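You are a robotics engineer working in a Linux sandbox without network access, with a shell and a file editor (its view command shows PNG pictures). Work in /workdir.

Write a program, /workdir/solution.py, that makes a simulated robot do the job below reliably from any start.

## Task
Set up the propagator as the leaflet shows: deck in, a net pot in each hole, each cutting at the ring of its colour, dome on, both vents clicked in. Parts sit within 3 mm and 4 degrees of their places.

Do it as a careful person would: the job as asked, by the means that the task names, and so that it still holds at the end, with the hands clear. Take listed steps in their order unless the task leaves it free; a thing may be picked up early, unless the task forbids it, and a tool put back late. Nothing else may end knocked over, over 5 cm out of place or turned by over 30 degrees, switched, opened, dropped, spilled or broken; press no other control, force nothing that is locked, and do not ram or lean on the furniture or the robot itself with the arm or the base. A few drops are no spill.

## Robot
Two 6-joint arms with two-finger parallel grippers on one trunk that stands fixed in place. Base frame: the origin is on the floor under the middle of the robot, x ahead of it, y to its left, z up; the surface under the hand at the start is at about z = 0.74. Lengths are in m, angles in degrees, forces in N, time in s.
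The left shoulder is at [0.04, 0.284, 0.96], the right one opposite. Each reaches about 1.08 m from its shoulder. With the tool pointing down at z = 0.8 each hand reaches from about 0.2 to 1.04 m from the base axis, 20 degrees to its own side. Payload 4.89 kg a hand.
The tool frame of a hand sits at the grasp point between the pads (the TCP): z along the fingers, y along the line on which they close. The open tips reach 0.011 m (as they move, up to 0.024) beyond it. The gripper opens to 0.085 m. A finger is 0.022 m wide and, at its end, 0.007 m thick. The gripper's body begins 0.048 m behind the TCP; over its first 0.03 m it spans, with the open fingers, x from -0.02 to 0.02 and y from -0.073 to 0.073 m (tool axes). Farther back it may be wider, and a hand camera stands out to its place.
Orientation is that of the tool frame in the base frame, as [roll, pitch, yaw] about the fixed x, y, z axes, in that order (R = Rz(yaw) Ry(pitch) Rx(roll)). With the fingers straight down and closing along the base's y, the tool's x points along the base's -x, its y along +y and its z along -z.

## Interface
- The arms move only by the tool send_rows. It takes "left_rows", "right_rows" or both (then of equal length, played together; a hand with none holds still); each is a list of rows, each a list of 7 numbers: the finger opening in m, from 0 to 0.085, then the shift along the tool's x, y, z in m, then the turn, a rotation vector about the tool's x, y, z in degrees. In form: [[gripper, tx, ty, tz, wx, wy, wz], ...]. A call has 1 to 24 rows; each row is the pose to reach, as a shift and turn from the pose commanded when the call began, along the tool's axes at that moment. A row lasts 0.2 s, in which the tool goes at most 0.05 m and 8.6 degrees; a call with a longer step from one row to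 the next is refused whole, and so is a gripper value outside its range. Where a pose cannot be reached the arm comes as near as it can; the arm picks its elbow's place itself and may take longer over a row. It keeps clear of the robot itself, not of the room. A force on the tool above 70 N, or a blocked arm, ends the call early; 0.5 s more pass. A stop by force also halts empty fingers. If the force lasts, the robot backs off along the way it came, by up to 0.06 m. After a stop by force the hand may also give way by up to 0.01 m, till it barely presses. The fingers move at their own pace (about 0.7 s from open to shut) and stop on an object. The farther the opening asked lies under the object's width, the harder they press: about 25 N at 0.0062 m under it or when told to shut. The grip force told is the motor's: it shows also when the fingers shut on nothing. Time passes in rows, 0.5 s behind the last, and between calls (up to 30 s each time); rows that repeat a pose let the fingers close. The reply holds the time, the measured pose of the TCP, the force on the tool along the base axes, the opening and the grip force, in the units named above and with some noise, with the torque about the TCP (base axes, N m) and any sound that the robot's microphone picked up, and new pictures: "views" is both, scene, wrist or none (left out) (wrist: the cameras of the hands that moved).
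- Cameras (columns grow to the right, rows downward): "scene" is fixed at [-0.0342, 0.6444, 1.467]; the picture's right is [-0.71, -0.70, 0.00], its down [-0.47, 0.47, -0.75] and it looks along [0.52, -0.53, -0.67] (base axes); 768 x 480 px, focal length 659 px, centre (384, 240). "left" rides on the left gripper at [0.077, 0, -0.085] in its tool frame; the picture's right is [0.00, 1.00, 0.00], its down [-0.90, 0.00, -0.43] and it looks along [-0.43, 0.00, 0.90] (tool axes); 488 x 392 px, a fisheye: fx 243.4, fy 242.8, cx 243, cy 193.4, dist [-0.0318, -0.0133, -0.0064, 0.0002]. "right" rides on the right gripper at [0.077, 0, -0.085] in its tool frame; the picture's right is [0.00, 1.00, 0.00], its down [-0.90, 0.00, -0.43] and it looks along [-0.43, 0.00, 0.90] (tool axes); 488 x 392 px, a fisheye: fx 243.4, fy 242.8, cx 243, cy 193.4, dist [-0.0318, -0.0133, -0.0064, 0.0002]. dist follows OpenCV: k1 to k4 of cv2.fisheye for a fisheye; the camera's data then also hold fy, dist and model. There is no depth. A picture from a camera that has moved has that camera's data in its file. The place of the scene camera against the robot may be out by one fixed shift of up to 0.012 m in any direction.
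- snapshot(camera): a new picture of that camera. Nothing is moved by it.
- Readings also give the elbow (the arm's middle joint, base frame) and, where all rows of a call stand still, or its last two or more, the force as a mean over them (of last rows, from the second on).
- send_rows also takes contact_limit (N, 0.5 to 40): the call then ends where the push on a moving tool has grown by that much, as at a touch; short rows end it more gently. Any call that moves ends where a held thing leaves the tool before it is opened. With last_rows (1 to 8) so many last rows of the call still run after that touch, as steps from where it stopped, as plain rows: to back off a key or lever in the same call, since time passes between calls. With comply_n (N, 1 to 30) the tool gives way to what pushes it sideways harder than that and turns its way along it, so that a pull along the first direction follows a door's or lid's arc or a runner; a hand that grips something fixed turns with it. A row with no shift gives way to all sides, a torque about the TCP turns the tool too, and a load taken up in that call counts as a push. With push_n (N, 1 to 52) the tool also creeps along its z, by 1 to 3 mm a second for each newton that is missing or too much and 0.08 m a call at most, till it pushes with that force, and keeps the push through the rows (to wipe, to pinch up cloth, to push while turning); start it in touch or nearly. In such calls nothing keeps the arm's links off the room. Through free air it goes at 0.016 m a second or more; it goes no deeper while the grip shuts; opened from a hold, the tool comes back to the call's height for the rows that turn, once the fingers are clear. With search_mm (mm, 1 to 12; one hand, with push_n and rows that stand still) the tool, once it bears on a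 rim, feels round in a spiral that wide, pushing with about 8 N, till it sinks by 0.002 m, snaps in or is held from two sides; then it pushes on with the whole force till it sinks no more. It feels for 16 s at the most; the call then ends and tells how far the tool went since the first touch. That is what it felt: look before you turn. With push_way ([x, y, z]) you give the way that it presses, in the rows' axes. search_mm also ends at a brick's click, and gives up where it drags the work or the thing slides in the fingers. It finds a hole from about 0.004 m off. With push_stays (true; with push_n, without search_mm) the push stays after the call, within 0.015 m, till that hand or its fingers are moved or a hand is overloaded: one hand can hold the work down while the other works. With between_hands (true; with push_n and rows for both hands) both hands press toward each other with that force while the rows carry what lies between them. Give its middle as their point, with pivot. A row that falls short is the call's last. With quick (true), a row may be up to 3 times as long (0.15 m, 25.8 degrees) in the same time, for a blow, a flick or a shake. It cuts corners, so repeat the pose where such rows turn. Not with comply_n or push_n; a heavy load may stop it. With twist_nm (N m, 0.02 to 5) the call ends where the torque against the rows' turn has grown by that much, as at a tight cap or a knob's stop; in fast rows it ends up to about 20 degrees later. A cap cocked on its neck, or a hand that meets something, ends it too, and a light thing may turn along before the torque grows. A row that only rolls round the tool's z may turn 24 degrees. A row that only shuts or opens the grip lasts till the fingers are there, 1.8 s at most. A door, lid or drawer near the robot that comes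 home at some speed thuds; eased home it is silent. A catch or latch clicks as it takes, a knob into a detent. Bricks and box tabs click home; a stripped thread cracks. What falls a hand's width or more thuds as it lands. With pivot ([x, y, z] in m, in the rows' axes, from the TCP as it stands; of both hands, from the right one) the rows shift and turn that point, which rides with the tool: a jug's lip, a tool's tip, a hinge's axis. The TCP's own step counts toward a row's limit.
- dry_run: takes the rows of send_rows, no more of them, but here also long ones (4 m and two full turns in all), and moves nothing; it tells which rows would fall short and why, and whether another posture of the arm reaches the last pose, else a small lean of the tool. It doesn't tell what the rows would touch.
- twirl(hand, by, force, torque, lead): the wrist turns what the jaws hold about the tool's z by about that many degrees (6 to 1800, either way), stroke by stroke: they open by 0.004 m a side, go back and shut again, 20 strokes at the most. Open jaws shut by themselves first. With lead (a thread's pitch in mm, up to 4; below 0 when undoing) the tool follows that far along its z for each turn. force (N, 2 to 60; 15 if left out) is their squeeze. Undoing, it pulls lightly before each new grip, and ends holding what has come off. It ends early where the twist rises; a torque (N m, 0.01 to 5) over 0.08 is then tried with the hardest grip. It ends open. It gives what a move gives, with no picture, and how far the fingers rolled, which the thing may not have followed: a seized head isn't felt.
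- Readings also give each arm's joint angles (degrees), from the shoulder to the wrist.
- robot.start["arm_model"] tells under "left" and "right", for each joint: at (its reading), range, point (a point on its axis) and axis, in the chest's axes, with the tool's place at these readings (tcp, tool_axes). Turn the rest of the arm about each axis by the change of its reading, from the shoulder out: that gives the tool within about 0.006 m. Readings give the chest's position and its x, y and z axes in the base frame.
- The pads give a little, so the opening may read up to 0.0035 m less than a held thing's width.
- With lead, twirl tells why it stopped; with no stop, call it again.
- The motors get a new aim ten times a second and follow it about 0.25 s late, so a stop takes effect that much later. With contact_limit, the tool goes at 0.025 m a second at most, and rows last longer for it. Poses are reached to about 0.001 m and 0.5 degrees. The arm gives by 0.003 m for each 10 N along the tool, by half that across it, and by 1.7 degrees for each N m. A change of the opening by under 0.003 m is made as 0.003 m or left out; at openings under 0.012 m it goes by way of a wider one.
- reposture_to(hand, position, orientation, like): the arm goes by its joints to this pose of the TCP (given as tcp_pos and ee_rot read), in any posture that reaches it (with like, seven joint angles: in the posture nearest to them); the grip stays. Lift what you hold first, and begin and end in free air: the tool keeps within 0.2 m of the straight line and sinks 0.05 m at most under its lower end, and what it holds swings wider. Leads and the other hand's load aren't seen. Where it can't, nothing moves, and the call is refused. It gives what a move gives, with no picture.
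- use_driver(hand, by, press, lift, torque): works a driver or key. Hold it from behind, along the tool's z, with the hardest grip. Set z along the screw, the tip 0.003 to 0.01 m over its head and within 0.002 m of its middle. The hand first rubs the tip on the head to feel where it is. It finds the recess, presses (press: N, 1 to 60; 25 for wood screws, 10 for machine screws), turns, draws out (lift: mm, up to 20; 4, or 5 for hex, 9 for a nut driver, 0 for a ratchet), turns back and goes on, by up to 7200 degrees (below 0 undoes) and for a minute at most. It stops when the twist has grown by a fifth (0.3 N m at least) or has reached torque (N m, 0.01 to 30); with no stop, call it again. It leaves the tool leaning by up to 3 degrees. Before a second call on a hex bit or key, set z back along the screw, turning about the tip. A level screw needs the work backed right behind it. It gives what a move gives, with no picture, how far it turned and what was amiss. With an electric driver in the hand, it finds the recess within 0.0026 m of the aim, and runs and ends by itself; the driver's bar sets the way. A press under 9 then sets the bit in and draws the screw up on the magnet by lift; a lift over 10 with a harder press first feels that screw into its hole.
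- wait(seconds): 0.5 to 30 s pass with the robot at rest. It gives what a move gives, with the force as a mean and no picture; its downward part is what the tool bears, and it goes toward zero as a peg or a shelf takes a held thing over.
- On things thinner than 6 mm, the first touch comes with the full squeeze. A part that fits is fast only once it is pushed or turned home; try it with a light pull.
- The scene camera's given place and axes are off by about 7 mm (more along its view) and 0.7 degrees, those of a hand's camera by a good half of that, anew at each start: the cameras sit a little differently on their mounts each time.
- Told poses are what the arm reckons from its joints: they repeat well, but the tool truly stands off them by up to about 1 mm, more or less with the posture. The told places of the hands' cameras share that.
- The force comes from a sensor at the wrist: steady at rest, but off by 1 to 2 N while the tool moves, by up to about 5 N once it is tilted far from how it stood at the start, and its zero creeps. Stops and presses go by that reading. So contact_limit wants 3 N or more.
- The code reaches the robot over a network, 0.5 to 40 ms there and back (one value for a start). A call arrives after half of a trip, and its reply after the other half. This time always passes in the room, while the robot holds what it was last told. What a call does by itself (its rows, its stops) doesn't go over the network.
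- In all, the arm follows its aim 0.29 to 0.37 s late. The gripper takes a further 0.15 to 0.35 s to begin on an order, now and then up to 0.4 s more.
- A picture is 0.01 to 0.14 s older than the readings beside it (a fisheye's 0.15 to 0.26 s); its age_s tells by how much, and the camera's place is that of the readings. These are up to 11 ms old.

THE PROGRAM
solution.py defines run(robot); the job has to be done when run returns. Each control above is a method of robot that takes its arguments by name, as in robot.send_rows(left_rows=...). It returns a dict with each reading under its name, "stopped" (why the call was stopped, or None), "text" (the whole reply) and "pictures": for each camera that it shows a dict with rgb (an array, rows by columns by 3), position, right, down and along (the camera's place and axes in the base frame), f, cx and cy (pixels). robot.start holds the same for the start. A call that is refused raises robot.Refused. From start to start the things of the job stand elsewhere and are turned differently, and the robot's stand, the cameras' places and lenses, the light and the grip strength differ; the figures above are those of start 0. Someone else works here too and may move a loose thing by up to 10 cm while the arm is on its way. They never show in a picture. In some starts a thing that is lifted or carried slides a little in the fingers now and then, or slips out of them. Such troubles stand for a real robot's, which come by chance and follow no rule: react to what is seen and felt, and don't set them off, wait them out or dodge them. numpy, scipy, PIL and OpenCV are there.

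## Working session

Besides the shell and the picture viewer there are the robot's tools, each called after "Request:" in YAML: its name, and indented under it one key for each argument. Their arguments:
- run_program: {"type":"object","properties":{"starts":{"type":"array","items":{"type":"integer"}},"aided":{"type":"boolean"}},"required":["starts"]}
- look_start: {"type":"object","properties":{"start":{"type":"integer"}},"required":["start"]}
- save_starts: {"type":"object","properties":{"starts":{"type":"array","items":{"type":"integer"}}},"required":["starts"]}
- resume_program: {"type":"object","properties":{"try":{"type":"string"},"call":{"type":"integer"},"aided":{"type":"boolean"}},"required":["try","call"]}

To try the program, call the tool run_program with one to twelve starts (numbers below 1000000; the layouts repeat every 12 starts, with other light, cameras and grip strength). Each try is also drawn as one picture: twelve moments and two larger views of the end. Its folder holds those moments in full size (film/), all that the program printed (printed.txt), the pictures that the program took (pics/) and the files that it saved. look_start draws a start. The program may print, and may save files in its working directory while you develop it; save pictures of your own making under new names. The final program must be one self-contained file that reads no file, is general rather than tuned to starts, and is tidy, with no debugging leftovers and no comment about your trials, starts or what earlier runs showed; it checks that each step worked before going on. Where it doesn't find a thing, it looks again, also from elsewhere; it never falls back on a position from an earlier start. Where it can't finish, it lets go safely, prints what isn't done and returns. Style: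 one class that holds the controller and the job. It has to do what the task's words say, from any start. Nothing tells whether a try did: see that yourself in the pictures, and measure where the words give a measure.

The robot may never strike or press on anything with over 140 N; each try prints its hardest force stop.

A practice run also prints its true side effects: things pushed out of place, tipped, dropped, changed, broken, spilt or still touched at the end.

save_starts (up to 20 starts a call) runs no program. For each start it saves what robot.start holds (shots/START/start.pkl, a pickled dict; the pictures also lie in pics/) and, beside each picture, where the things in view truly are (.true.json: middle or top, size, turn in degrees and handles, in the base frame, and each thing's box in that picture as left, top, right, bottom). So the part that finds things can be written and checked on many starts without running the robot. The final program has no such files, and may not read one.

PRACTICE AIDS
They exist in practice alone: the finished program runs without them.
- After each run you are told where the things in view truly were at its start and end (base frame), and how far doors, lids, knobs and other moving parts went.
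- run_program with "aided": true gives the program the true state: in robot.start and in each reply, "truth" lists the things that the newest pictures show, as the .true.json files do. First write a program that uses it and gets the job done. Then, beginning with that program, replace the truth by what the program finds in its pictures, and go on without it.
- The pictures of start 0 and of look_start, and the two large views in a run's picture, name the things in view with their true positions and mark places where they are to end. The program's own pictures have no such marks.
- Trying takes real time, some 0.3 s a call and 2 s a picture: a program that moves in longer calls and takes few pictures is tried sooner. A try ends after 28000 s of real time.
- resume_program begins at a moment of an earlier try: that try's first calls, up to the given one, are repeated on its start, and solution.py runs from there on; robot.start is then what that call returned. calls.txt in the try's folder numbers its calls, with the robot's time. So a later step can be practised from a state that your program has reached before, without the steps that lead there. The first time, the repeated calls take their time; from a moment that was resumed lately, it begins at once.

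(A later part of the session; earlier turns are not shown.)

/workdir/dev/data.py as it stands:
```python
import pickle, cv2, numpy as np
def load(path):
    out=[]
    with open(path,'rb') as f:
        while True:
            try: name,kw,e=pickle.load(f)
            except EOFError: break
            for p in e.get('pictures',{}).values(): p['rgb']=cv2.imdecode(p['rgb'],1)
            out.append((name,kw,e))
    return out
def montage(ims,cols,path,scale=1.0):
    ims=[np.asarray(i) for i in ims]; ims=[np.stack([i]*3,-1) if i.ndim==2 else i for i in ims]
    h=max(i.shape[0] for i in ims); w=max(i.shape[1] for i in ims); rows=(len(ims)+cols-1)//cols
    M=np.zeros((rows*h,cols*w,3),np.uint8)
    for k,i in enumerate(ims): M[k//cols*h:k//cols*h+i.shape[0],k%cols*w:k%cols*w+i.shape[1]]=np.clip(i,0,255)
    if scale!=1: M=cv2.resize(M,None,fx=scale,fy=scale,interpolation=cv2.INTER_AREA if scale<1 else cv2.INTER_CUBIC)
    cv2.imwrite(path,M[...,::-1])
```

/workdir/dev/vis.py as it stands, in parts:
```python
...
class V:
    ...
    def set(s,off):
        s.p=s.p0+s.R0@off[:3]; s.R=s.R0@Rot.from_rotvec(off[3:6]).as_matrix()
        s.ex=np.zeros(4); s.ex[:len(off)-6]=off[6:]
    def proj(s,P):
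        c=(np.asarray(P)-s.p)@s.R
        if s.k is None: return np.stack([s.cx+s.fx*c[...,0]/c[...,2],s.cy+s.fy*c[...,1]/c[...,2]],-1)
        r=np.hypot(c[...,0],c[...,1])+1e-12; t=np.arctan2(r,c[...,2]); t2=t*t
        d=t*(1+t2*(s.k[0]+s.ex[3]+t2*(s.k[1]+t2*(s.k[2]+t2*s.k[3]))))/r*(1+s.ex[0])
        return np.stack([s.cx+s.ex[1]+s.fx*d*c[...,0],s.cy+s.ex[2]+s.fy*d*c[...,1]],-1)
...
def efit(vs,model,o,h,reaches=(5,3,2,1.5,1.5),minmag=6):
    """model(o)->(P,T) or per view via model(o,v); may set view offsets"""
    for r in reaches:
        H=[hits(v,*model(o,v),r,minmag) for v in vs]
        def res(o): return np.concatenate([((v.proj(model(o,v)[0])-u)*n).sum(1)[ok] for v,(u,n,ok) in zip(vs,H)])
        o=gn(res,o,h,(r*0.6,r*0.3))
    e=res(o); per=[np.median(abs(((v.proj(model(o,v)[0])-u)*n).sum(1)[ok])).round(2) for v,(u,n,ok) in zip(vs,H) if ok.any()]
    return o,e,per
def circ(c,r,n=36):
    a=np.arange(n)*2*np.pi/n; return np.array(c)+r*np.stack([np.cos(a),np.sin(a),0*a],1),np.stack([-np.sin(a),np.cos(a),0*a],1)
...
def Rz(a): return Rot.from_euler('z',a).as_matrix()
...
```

View /tmp/m.png

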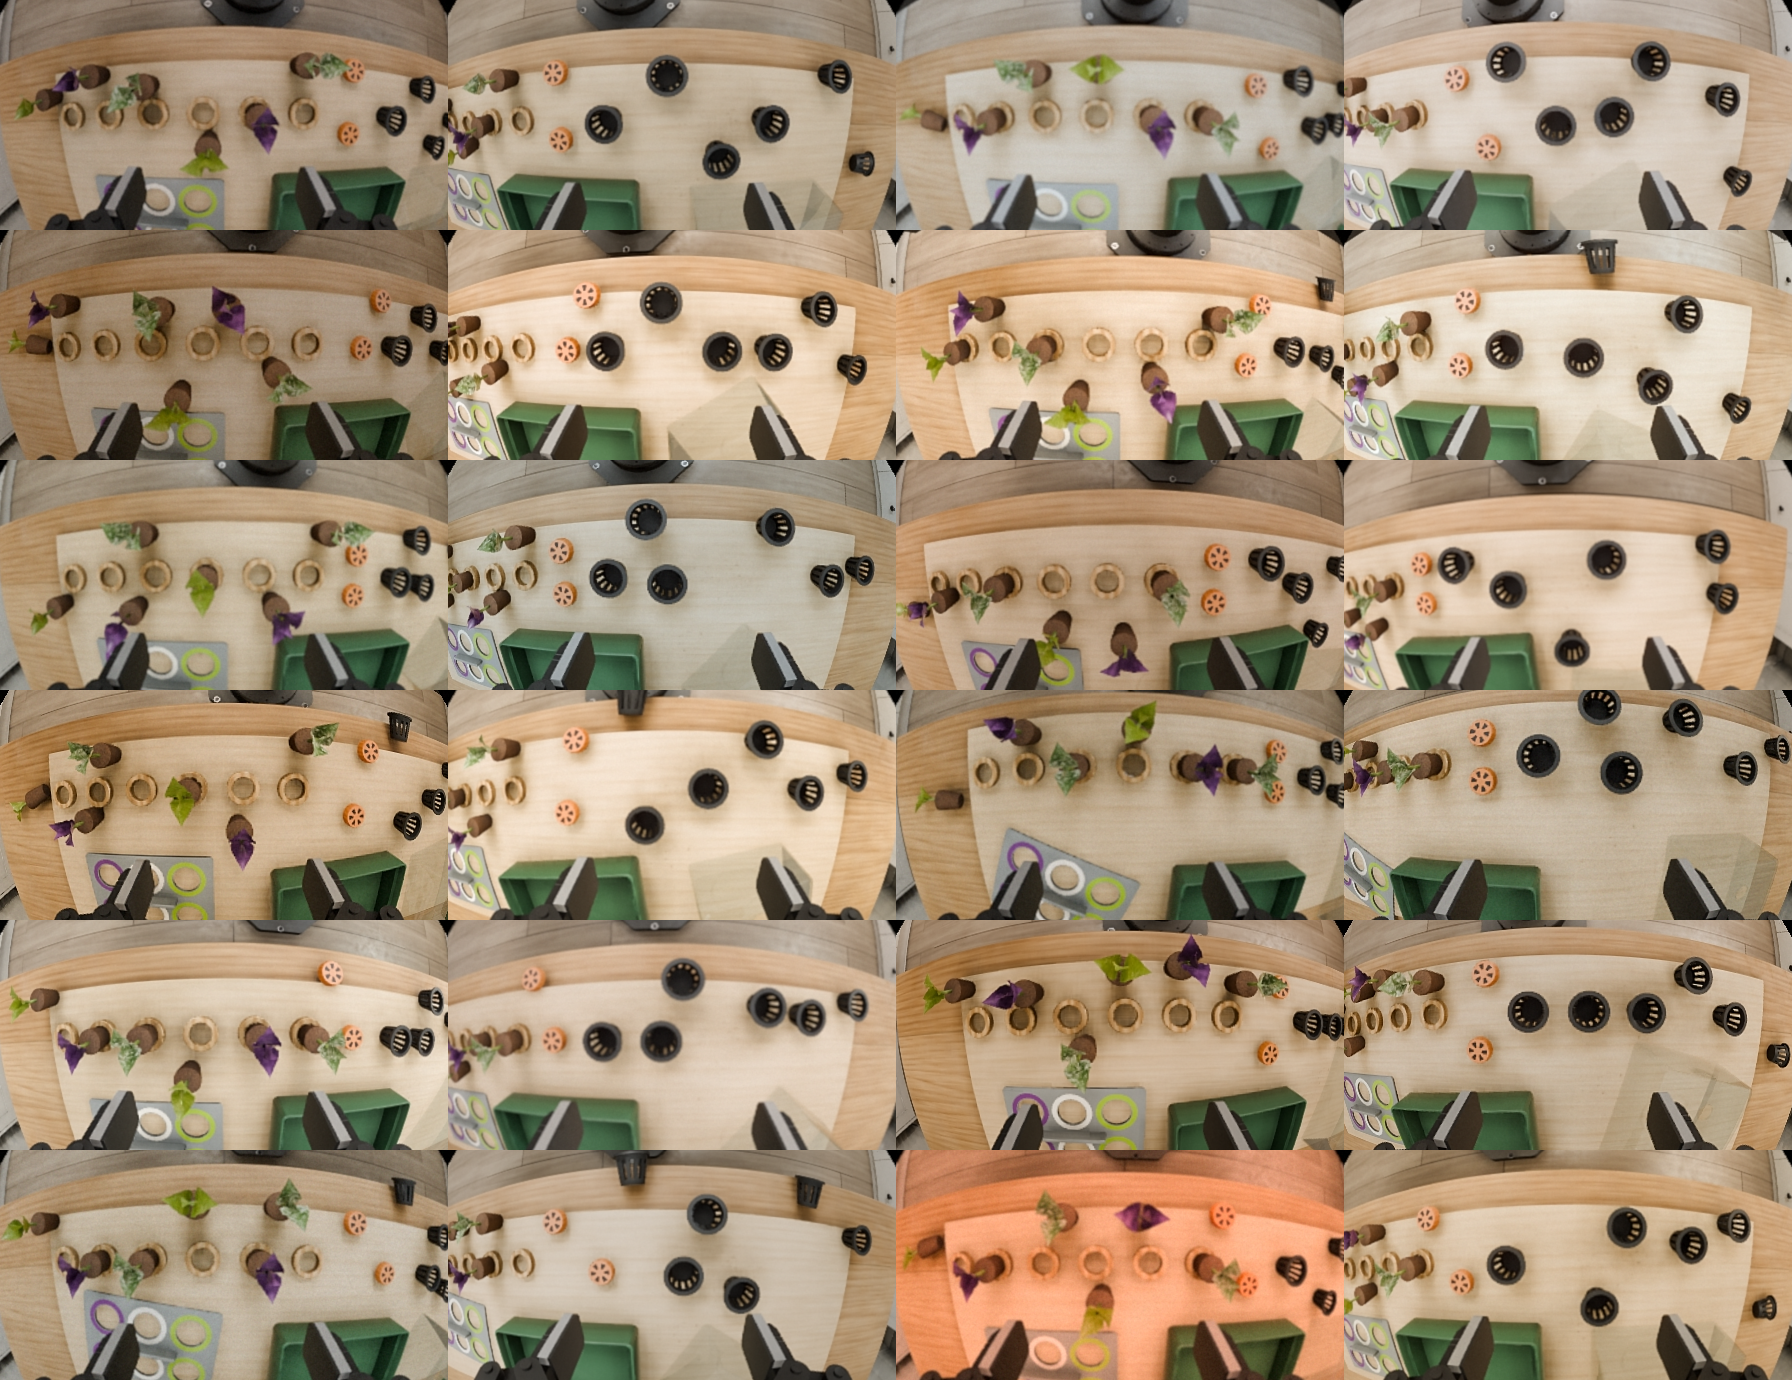

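```bash
cd /workdir/dev; python - <<'EOF'
from data import *
import pickle
D=pickle.load(open('/tmp/D.pkl','rb'))
np.set_printoptions(linewidth=200)
for s in D:
    m=np.array([np.median(p['rgb'][40:220,100:390].reshape(-1,3),0) for c,p,e in D[s]['pics']])
    print(s,'G',m[:,1].astype(int),'\n   R/G',(100*m[:,0]/m[:,1]).astype(int),'B/G',(100*m[:,2]/m[:,1]).astype(int))
montage([p['rgb'] for c,p,e in D[23]['pics'][:12]],6,'/tmp/m.png',0.6)
EOF
```

```text
12 G [150 135 139 141 140 101 133 127 126 120 107 152 151 149 138 160 142] 
   R/G [114 109 114 117 114 117 115 123 119 120 124 117 117 114 118 108 115] B/G [84 85 83 82 87 74 81 80 80 80 74 82 84 84 78 85 83]
13 G [193 177 209 187 182 164 177 187 164 189 164 172 180 175 185 200 188] 
   R/G [105 105 104 106 107 113 105 110 109 110 112 112 111 110 113 106 106] B/G [93 92 92 93 95 79 87 90 90 90 84 90 91 89 85 91 90]
14 G [142 135 140 131 135 106 112 124 119 115 120 179 183 207 187 213 209] 
   R/G [118 118 117 120 120 132 113 125 124 125 128 121 119 119 124 110 111] B/G [80 77 76 79 85 64 72 75 76 73 69 80 81 80 73 84 83]
15 G [179 185 185 186 189 139 177 182 188 169 154 180 199 193 173 186 186] 
   R/G [117 115 114 116 116 128 113 117 116 119 123 112 110 109 114 105 106] B/G [83 82 82 84 86 69 80 81 80 79 74 86 88 90 81 88 87]
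16 G [155 158 162 160 146 125 137 157 150 142 127 157 160 162 151 157 160] 
   R/G [111 111 108 112 112 120 108 114 113 116 118 110 110 109 112 102 106] B/G [83 81 81 84 86 71 78 82 82 80 76 85 87 88 80 89 86]
17 G [162 152 144 153 144 119 115 144 140 132 140 149 172 159 147 173 160] 
   R/G [119 119 118 119 120 134 122 125 124 125 124 122 119 123 123 115 123] B/G [82 82 80 81 86 61 72 76 76 76 75 79 81 80 76 83 76]
18 G [151 154 153 156 139 114 141 136 152 139 138 181 196 163 163 179 176] 
   R/G [120 117 118 120 120 135 117 122 121 121 127 116 113 115 121 109 111] B/G [76 77 75 76 78 59 75 77 76 72 66 83 85 82 74 84 83]
19 G [139 146 141 130 133 108 159 148 145 129 114 166 167 175 161 173 143] 
   R/G [116 113 114 119 120 122 112 115 117 121 123 112 111 111 119 108 119] B/G [82 82 81 80 76 63 79 81 81 75 72 83 83 84 78 84 76]
20 G [194 180 179 185 169 151 174 164 170 173 163 173 172 166 184 185 171] 
   R/G [113 112 110 114 111 120 106 115 115 116 117 116 116 116 119 109 118] B/G [85 82 84 85 88 69 78 83 84 82 80 83 85 84 83 88 83]
21 G [157 153 150 155 160 121 134 162 141 134 121 152 161 167 160 160 158] 
   R/G [119 120 116 122 121 129 116 122 123 126 133 117 116 115 120 110 111] B/G [79 72 76 78 83 56 72 77 75 70 64 80 81 82 75 84 83]
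22 G [157 177 166 165 167 132 147 160 151 158 146 164 163 149 132 192 161] 
   R/G [112 107 109 111 110 121 108 115 114 115 117 115 115 119 122 107 108] B/G [84 87 85 86 89 70 83 81 81 79 79 82 82 81 78 87 86]
23 G [145 146 134 142 165 106 137 153 143 131 133 178 171 178 165 178 181] 
   R/G [151 153 150 154 152 166 148 160 158 163 166 119 118 121 124 111 114] B/G [73 71 71 71 76 55 64 67 66 66 64 77 78 77 73 81 80]
```

View /tmp/m.png

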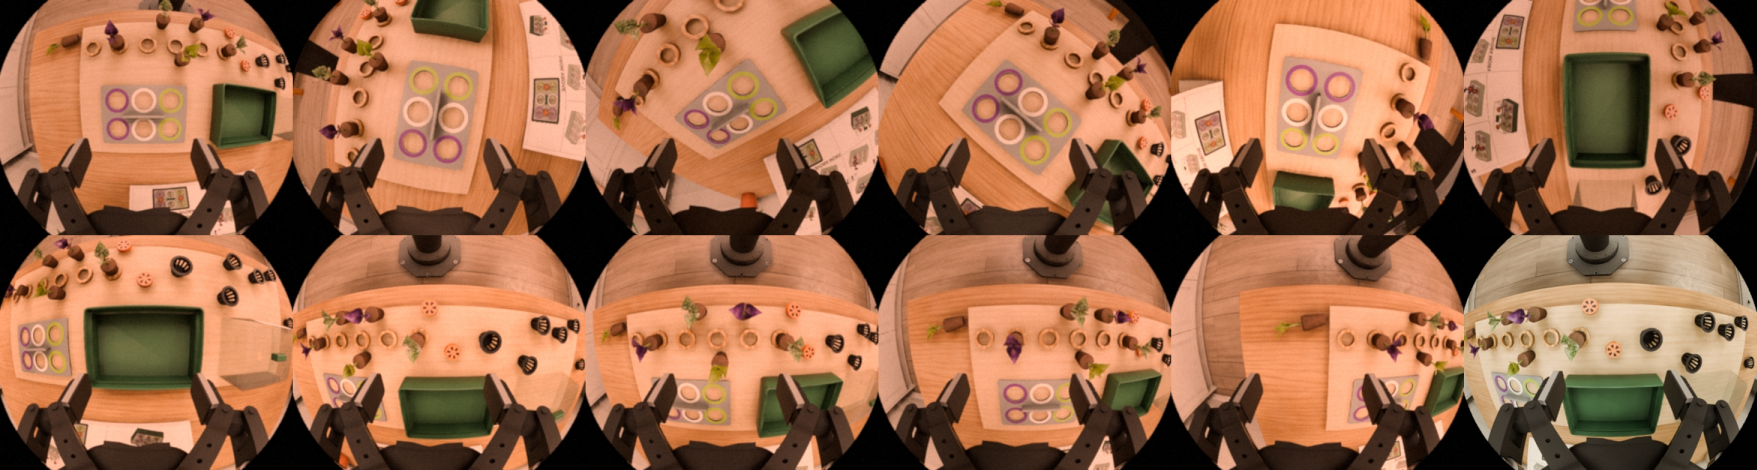

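```bash
cd /workdir/dev; export OMP_NUM_THREADS=1 OPENBLAS_NUM_THREADS=1; cat > t1.py <<'EOF'
from data import *
from vis import *
import pickle
D=pickle.load(open('/tmp/D.pkl','rb'))
np.set_printoptions(linewidth=200,suppress=True)
H=np.array([[x,y,0.005] for x in(-.06,0,.06) for y in(-.033,.033)])
RP=np.concatenate([circ(h,.0273)[0] for h in H]); RT=np.concatenate([circ(h,.0273)[1] for h in H])
OFF={}
for s in D:
    t=[t for t in D[s]['truth'] if 'deck' in t['name']][0]
    vs=[V(p) for c,p,e in D[s]['pics'][:5]]
    def model(o,v):
        v.set(o[:6]); R=Rz(o[9]); return RP@R.T+o[6:9],RT@R.T
    # coarse: grid over the lateral camera offset
    best=None
    o=np.r_[np.zeros(6),t['centre'][0],t['centre'][1],.749,np.radians(t['yaw'])]
    for a in np.arange(-.008,.0081,.001):
        for b in np.arange(-.008,.0081,.001):
            o[:2]=a,b; sc=0
            for v in vs:
                v.set(o[:6]); 
                def smp(r):
                    uv=v.proj(np.concatenate([circ(h,r)[0] for h in H])@Rz(o[9]).T+o[6:9]).astype(np.float32)
                    return cv2.remap(v.rgb,uv[None,:,0],uv[None,:,1],1)[0].astype(float)
                m=smp(.0235); sc+=np.abs(m-smp(.029)).sum()+np.abs(m-smp(.017)).sum()
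            if best is None or sc>best[0]: best=(sc,o.copy())
    o,e,per=efit(vs,model,best[1],np.array([1e-5]*3+[3e-5]*3+[1e-5]*3+[3e-5]),(3,2,2,1.5,1.5))
    OFF[s]=o
    print(s,'t',(o[:3]*1e3).round(1),'r',np.degrees(o[3:6]).round(2),'deck err',((o[6:9]-[*t['centre'][:2],.749])*1e3).round(1),(np.degrees(o[9])-t['yaw']).round(2),per)
pickle.dump(OFF,open('/tmp/OFF.pkl','wb'))
EOF
timeout 500 python t1.py
```

```text
12 t [  1.2   0.7 -10.1] r [-0.57  0.18 -0.05] deck err [0.7 0.6 0.3] 0.16 [np.float64(0.19), np.float64(0.21), np.float64(0.23), np.float64(0.18), np.float64(0.2)]
13 t [ 0.3  0.9 -0. ] r [0.29 0.6  0.09] deck err [ 0.7 -1.8  0.3] 0.23 [np.float64(0.22), np.float64(0.2), np.float64(0.24), np.float64(0.23), np.float64(0.17)]
14 t [-2.3  1.7  3.5] r [ 0.13  0.53 -0.2 ] deck err [-0.2  0.7  0.1] 0.55 [np.float64(0.19), np.float64(0.15), np.float64(0.22), np.float64(0.18), np.float64(0.18)]
15 t [-1.1  1.3 -2.4] r [-0.02  0.48 -0.04] deck err [0.6 0.4 0. ] 0.2 [np.float64(0.18), np.float64(0.16), np.float64(0.18), np.float64(0.17), np.float64(0.17)]
16 t [-3.2  0.8 -4.1] r [ 0.26  0.18 -0.56] deck err [ 0.6  0.3 -0.4] 0.48 [np.float64(0.22), np.float64(0.21), np.float64(0.25), np.float64(0.27), np.float64(0.24)]
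17 t [-1.9 -0.6  6.7] r [-0.17 -0.06  0.41] deck err [-0.5  0.8  0.4] -0.1 [np.float64(0.16), np.float64(0.16), np.float64(0.23), np.float64(0.16), np.float64(0.16)]
18 t [ -1.7   0.6 -10.3] r [-0.38 -0.27  0.25] deck err [-1.6 -0.   0.3] -0.13 [np.float64(0.12), np.float64(0.14), np.float64(0.15), np.float64(0.14), np.float64(0.14)]
19 t [-2.5  3.2  0. ] r [ 0.36  0.18 -0.58] deck err [ 1.4 -0.3  0.5] 0.75 [np.float64(0.19), np.float64(0.2), np.float64(0.2), np.float64(0.19), np.float64(0.17)]
20 t [0.1 2.4 4.7] r [ 0.2   0.37 -0.4 ] deck err [ 0.  -1.   0.3] 0.6 [np.float64(0.16), np.float64(0.16), np.float64(0.2), np.float64(0.17), np.float64(0.16)]
21 t [-1.6 -4.6  2.6] r [-0.18  0.03  0.67] deck err [-0.9 -1.3  0.5] 0.27 [np.float64(0.16), np.float64(0.13), np.float64(0.15), np.float64(0.13), np.float64(0.15)]
22 t [-0.1 -0.2  4.1] r [-0.53  0.67  0.35] deck err [0.5 0.3 0.5] -0.03 [np.float64(0.2), np.float64(0.16), np.float64(0.2), np.float64(0.21), np.float64(0.18)]
23 t [4.2 2.4 5.1] r [-0.    0.24  0.  ] deck err [0.5 0.5 0.1] 0.01 [np.float64(0.22), np.float64(0.21), np.float64(0.27), np.float64(0.24), np.float64(0.23)]
```

```bash
cd /workdir/dev; export OMP_NUM_THREADS=1 OPENBLAS_NUM_THREADS=1; cat > t2.py <<'EOF'
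from data import *
from vis import *
import pickle
D=pickle.load(open('/tmp/D.pkl','rb')); OFF=pickle.load(open('/tmp/OFF.pkl','rb'))
np.set_printoptions(linewidth=220,suppress=True)
def smp(v,P):
    uv=v.proj(P).astype(np.float32); ok=(np.hypot(uv[:,0]-243,uv[:,1]-193)<215)&(uv[:,1]>3)&((uv[:,1]<225)|((abs(uv[:,0]-243)<65)&(uv[:,1]<330)))
    return cv2.remap(v.rgb,uv[None,:,0],uv[None,:,1],1)[0].astype(float)[ok]
rng=np.random.default_rng(0)
S={}
for s in D:
    o=OFF[s]; vs=[V(p,o[:6]) for c,p,e in D[s]['pics'][:11]]; Rd=Rz(o[9]); pd=o[6:9]
    T=D[s]['truth']; B=[t for t in T if 'base' in t['name']][0]
    line=[]
    for i,v in enumerate(vs):
        G=np.c_[rng.uniform(-.17,.08,1500)+B['centre'][0],rng.uniform(-.42,.35,1500)+B['centre'][1],np.full(1500,.749)]
        c=smp(v,G); L=c.sum(1); w=np.median(c[(L>np.percentile(L,60))&(L<np.percentile(L,90))],0)
        line.append(w)
        def add(n,P): S.setdefault(n,{}).setdefault(s,[]).append(smp(v,P)/w)
        if i in(0,1,3,4):
            for x,n in((-.06,'ring lime'),(0,'ring white'),(.06,'ring purple')):
                add(n,np.concatenate([circ([x,y,.005],.0235)[0] for y in(-.033,.033)])@Rd.T+pd)
            add('plate',np.array([[x,y,.005] for x in(-.09,-.03,.03,.09) for y in(-.06,-.055,.055,.06)])@Rd.T+pd)
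        if i in(5,6):
            add('base',np.c_[rng.uniform(-.06,.06,200)+B['centre'][0],rng.uniform(-.09,.09,200)+B['centre'][1],np.full(200,.806)])
        if i>=7:
            for t in T:
                if t['tilt']>5: continue
                c0=np.array([*t['centre'][:2],t['foot_top_z'][0]])
                if np.hypot(*(c0-v.p)[:2])>0.2: continue
                if 'pot' in t['name']: add('pot',circ(c0+[0,0,.039],.0195)[0])
                if 'vent' in t['name']: add('vent',circ(c0+[0,0,.019],.014)[0])
                if 'cutting' in t['name']:
                    if np.hypot(*(c0-v.p)[:2])>0.12: add('plug',circ(c0+[0,0,.02],.005)[0])
                    add('leaf '+t['name'][:4],(rng.uniform(-1,1,(30,3))*[.005,.005,.003]+[0,1e-3,.088])@Rz(np.radians(t['yaw'])).T+c0)
            add('table',np.c_[rng.uniform(-.2,.1,100)+B['centre'][0],rng.uniform(-.6,-.5,100)+B['centre'][1],np.full(100,.74)])
    line=np.array(line); print(s,'white',np.median(line,0).round(),'G',line[:,1].round().astype(int),'R/G',(line[:,0]/line[:,1]*100).round().astype(int),'B/G',(line[:,2]/line[:,1]*100).round().astype(int))
pickle.dump(S,open('/tmp/S.pkl','wb'))
for n in S:
    print('==',n)
    R=[]
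    for s in S[n]:
        c=np.concatenate(S[n][s]); 
        if len(c)<3: continue
        m=c.mean(1); R.append([np.median(m),np.median((c[:,0]-c[:,1])/(m+.1)),np.median((c[:,1]-c[:,2])/(m+.1))])
    for r in np.array(R).T: print('  ',(r*100).round().astype(int))
EOF
timeout 500 python t2.py
```

```text
12 white [176. 156. 133.] G [165 145 156 162 159 145 156 152 154 157 152] R/G [113 112 113 112 113 113 113 113 113 113 112] B/G [86 86 85 86 87 83 85 85 85 86 86]
13 white [213. 206. 191.] G [206 192 222 203 203 207 203 212 187 226 213] R/G [103 103 104 103 103 104 104 104 104 103 103] B/G [94 94 94 94 94 92 93 93 94 94 95]
14 white [170. 148. 123.] G [154 148 155 148 154 147 131 141 140 146 158] R/G [116 114 116 115 114 117 115 116 116 114 115] B/G [83 84 81 83 84 81 81 82 82 83 85]
15 white [226. 200. 171.] G [193 200 203 204 206 183 200 194 203 193 187] R/G [113 113 114 112 113 115 114 113 113 113 113] B/G [86 87 85 87 86 84 85 85 85 85 87]
16 white [187. 170. 146.] G [169 167 180 179 166 172 165 181 173 170 156] R/G [109 109 110 109 108 109 108 109 109 110 109] B/G [86 87 86 87 86 85 85 85 85 86 84]
17 white [190. 162. 133.] G [168 168 157 159 165 162 165 165 157 152 152] R/G [117 117 117 117 116 117 116 116 117 117 119] B/G [83 83 81 84 83 81 84 82 82 82 80]
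18 white [195. 168. 135.] G [167 170 172 177 164 166 157 153 174 168 179] R/G [116 117 117 116 117 117 116 116 116 116 116] B/G [80 80 79 81 80 78 80 80 80 80 80]
19 white [184. 167. 142.] G [159 167 155 152 167 161 181 169 175 167 154] R/G [111 111 112 111 111 111 110 111 110 110 111] B/G [85 86 83 84 85 84 85 85 86 85 85]
20 white [219. 198. 171.] G [213 196 198 204 189 202 220 186 193 202 195] R/G [110 110 111 110 109 110 109 110 110 109 109] B/G [86 87 86 86 87 86 87 87 87 87 87]
21 white [205. 178. 146.] G [179 180 174 178 190 170 159 184 174 180 173] R/G [115 116 116 116 115 118 116 116 115 114 116] B/G [83 82 82 82 83 82 81 82 83 83 82]
22 white [198. 183. 160.] G [177 193 180 183 187 183 168 184 180 191 180] R/G [107 108 108 108 107 108 108 108 108 108 107] B/G [89 89 87 87 89 87 87 89 89 88 89]
23 white [243. 163. 121.] G [158 162 148 159 184 142 166 178 167 163 179] R/G [149 148 149 148 138 149 148 143 149 149 142] B/G [75 75 73 74 75 72 73 74 74 74 76]
== ring lime
   [84 89 83 83 84 76 79 76 81 75 85 85]
   [-20 -13 -20 -17 -20 -24 -23 -24 -20 -24 -18 -18]
   [49 28 51 44 46 66 62 68 50 73 41 45]
== ring white
   [120 113 118 115 118 119 120 122 116 121 115 118]
   [-7 -5 -8 -7 -7 -8 -8 -7 -7 -9 -6 -8]
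   [-10  -6 -12  -9 -10 -12 -13 -12 -10 -13 -10 -12]
== ring purple
   [61 72 61 68 63 64 60 61 65 60 64 65]
   [24 21 33 28 24 28 30 26 24 32 25 30]
   [-58 -41 -57 -49 -56 -60 -59 -61 -56 -61 -55 -51]
== plate
   [90 92 87 90 89 85 86 86 88 86 88 90]
   [ -9  -6  -9  -7 -10 -10  -9 -10  -9  -9  -9  -8]
   [-12  -7  -9  -8 -11 -12 -11 -13 -12 -11 -10 -10]
== base
   [35 41 36 38 37 30 33 26 37 31 38 35]
   [-36 -32 -32 -31 -35 -37 -32 -40 -32 -35 -36 -33]
   [13 16 21 22 13 20 19 20 13 19 16 23]
== plug
   [32 48 39 47 40 42 38 32 39 35 37 45]
   [22 23 28 24 20 21 23 23 21 25 23 27]
   [14 15 23 19 14 15 19 17 13 20 17 21]
== leaf lime
   [45 56 44 46 43 38 38 48 35 45 50]
   [-18 -11 -17 -13 -18 -16 -14 -17 -15 -16 -13]
   [ 95  61 125 111  99 117  94  94 116  86 101]
== leaf marb
   [55 63 61 66 58 55 51 42 63 55 57 58]
   [-14  -9 -13  -9 -14 -13 -13 -14 -13 -13 -12  -8]
   [19 20 27 21 21 26 28 32 21 30 23 27]
== pot
   [35 45 37 38 41 37 31 30 46 34 35]
   [-5 -1 -1  2 -5 -2 -1 -5 -4 -1  9]
   [-7 -2 -2 -1 -6 -6 -1 -3 -6 -4  5]
== leaf purp
   [27 37 24 41 30 37 36 20 32 23 28 29]
   [28 31 35 31 28 30 31 28 29 34 28 38]
   [-50 -39 -41 -40 -51 -55 -49 -43 -48 -48 -39 -40]
== vent
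   [82 86 88 90 87 85 88 77 92 84 89 82]
   [25 21 21 18 21 25 21 29 18 25 22 19]
   [21 12 15 11 14 20 15 23 11 21 13 18]
== table
   [78 81 75 86 85 89 77 81 88 78 86 76]
   [ 9  9 12 10 10 10 12 10  8 12  8 13]
   [14 12 21 11 11 13 20 14  9 17 10 20]
```

```bash
cd /workdir; ls runs/010_start13 runs/010_start13/film | head -40; cat runs/010_start13/calls.txt | head -5
cat dev/leaf.py | head -40; grep -n "leaf\|stem" dev/c*.py dev/e*.py | head
```

```text
runs/010_start13:
calls.txt
film
film.png
log.pkl
pics
printed.txt
solution.py

runs/010_start13/film:
00_0s.png
01_7s.png
02_7s.png
03_13s.png
04_19s.png
05_24s.png
06_24s.png
07_30s.png
08_37s.png
09_43s.png
10_43s.png
11_47s.png
1 1.6 s send_rows
2 3.3 s send_rows
3 6.6 s send_rows
4 9.3 s send_rows
5 13.1 s send_rows
import sys; sys.path.insert(0,'dev')
from vis import *
np.set_printoptions(suppress=True,precision=1,linewidth=150)
O=load('dev/off0b.pkl'); L=load('runs/009_start0/log.pkl')
vs=[V(l['pic'],O['right']) for l in L[:10]]
C=np.array([0.5853,-0.3195,0.7495]); S=4; h=45
def crop(v):
    c=v.proj(C+[0,0,0.08]); M=np.array([[S,0,S*(h-c[0])],[0,S,S*(h-c[1])]]); im=cv2.warpAffine(v.rgb,M,(2*h*S,)*2,flags=cv2.INTER_CUBIC).astype(np.float32)
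    return M,im
D=[crop(v) for v in vs]
def mk(im):
    l=np.log(im+8); t=l[...,2]-l[...,1]; return np.clip((t+0.10)/0.16,0,1)
MS=[mk(im) for M,im in D]
for k in(6,7,8): MS[k]=np.where((D[k][1].max(2)-D[k][1].min(2)<12)&(D[k][1].max(2)<70),0.5,MS[k])
X=np.array([[[2,0,72],[23.5,2,103],[7,11,78],[7,-11,78],[14,10,92],[14,-8,92]],[[-1,0,62],[-23,-2,84],[-6,10,68],[-6,-11,68],[-14,8,78],[-14,-10,78]],[[0,0,78],[-2,-12,102],[6,-2,85],[-6,-2,85],[4,-8,93],[-5,-8,93]]],float)
def rend(X,k):
    m=np.zeros((2*h*S,)*2,np.uint8); M=D[k][0]
    for lf in X:
        uv=vs[k].proj(C+lf/1000)@M[:,:2].T+M[:,2]; cv2.fillConvexPoly(m,cv2.convexHull((uv*8).astype(np.int32)),1,8,3)
    return m
W=[(m-0.5).astype(np.float32) for m in MS]
def sc(X): return sum(cv2.sumElems(W[k]*rend(X,k))[0] for k in range(10))
rng=np.random.default_rng(0); b=sc(X)
for it in range(9000):
    Y=X.copy(); Y[rng.integers(3),rng.integers(6)]+=rng.normal(size=3)*rng.choice([0.5,1.5,4]); s=sc(Y)
    if s>b: b,X=s,Y
print(b,X)
ims=[]
for k in range(10):
    im=D[k][1].clip(0,255).astype(np.uint8); cs,_=cv2.findContours(rend(X,k),0,1); cv2.drawContours(im,cs,-1,(0,255,255),1); ims.append(cv2.resize(im,(280,280)))
cv2.imwrite('pics/a.png',np.vstack([np.hstack(ims[:5]),np.hstack(ims[5:])])[...,::-1])
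L=load('runs/006_start0/log.pkl'); v=V(L[9]['pic'],O['right']); L3=load('runs/003_start0/log.pkl'); w=V(L3[10]['pic'],O['left'])
a=v.plane([0.5,0.05,0.944],[1,0,0],[0,0,-1],0.035,0.035,0.0002); b=w.plane([0.507,0.5,0.758],[0,-1,0],[-1,0,0],0.035,0.035,0.0002)
c=V(L3[8]['pic'],O['left']).plane([0.435,0.299,0.788],[0,-1,0],[-1,0,0],0.035,0.035,0.0002); d=V(L3[9]['pic'],O['left']).plane([0.46,0.042,0.768],[0,-1,0],[-1,0,0],0.035,0.035,0.0002)
cv2.imwrite('pics/b.png',np.hstack([a,b,c,d])[...,::-1])
dev/e1.py:22:    x.look('left',[0.85,0.0,0.87],0.28,0,-20,'leaflet')
```

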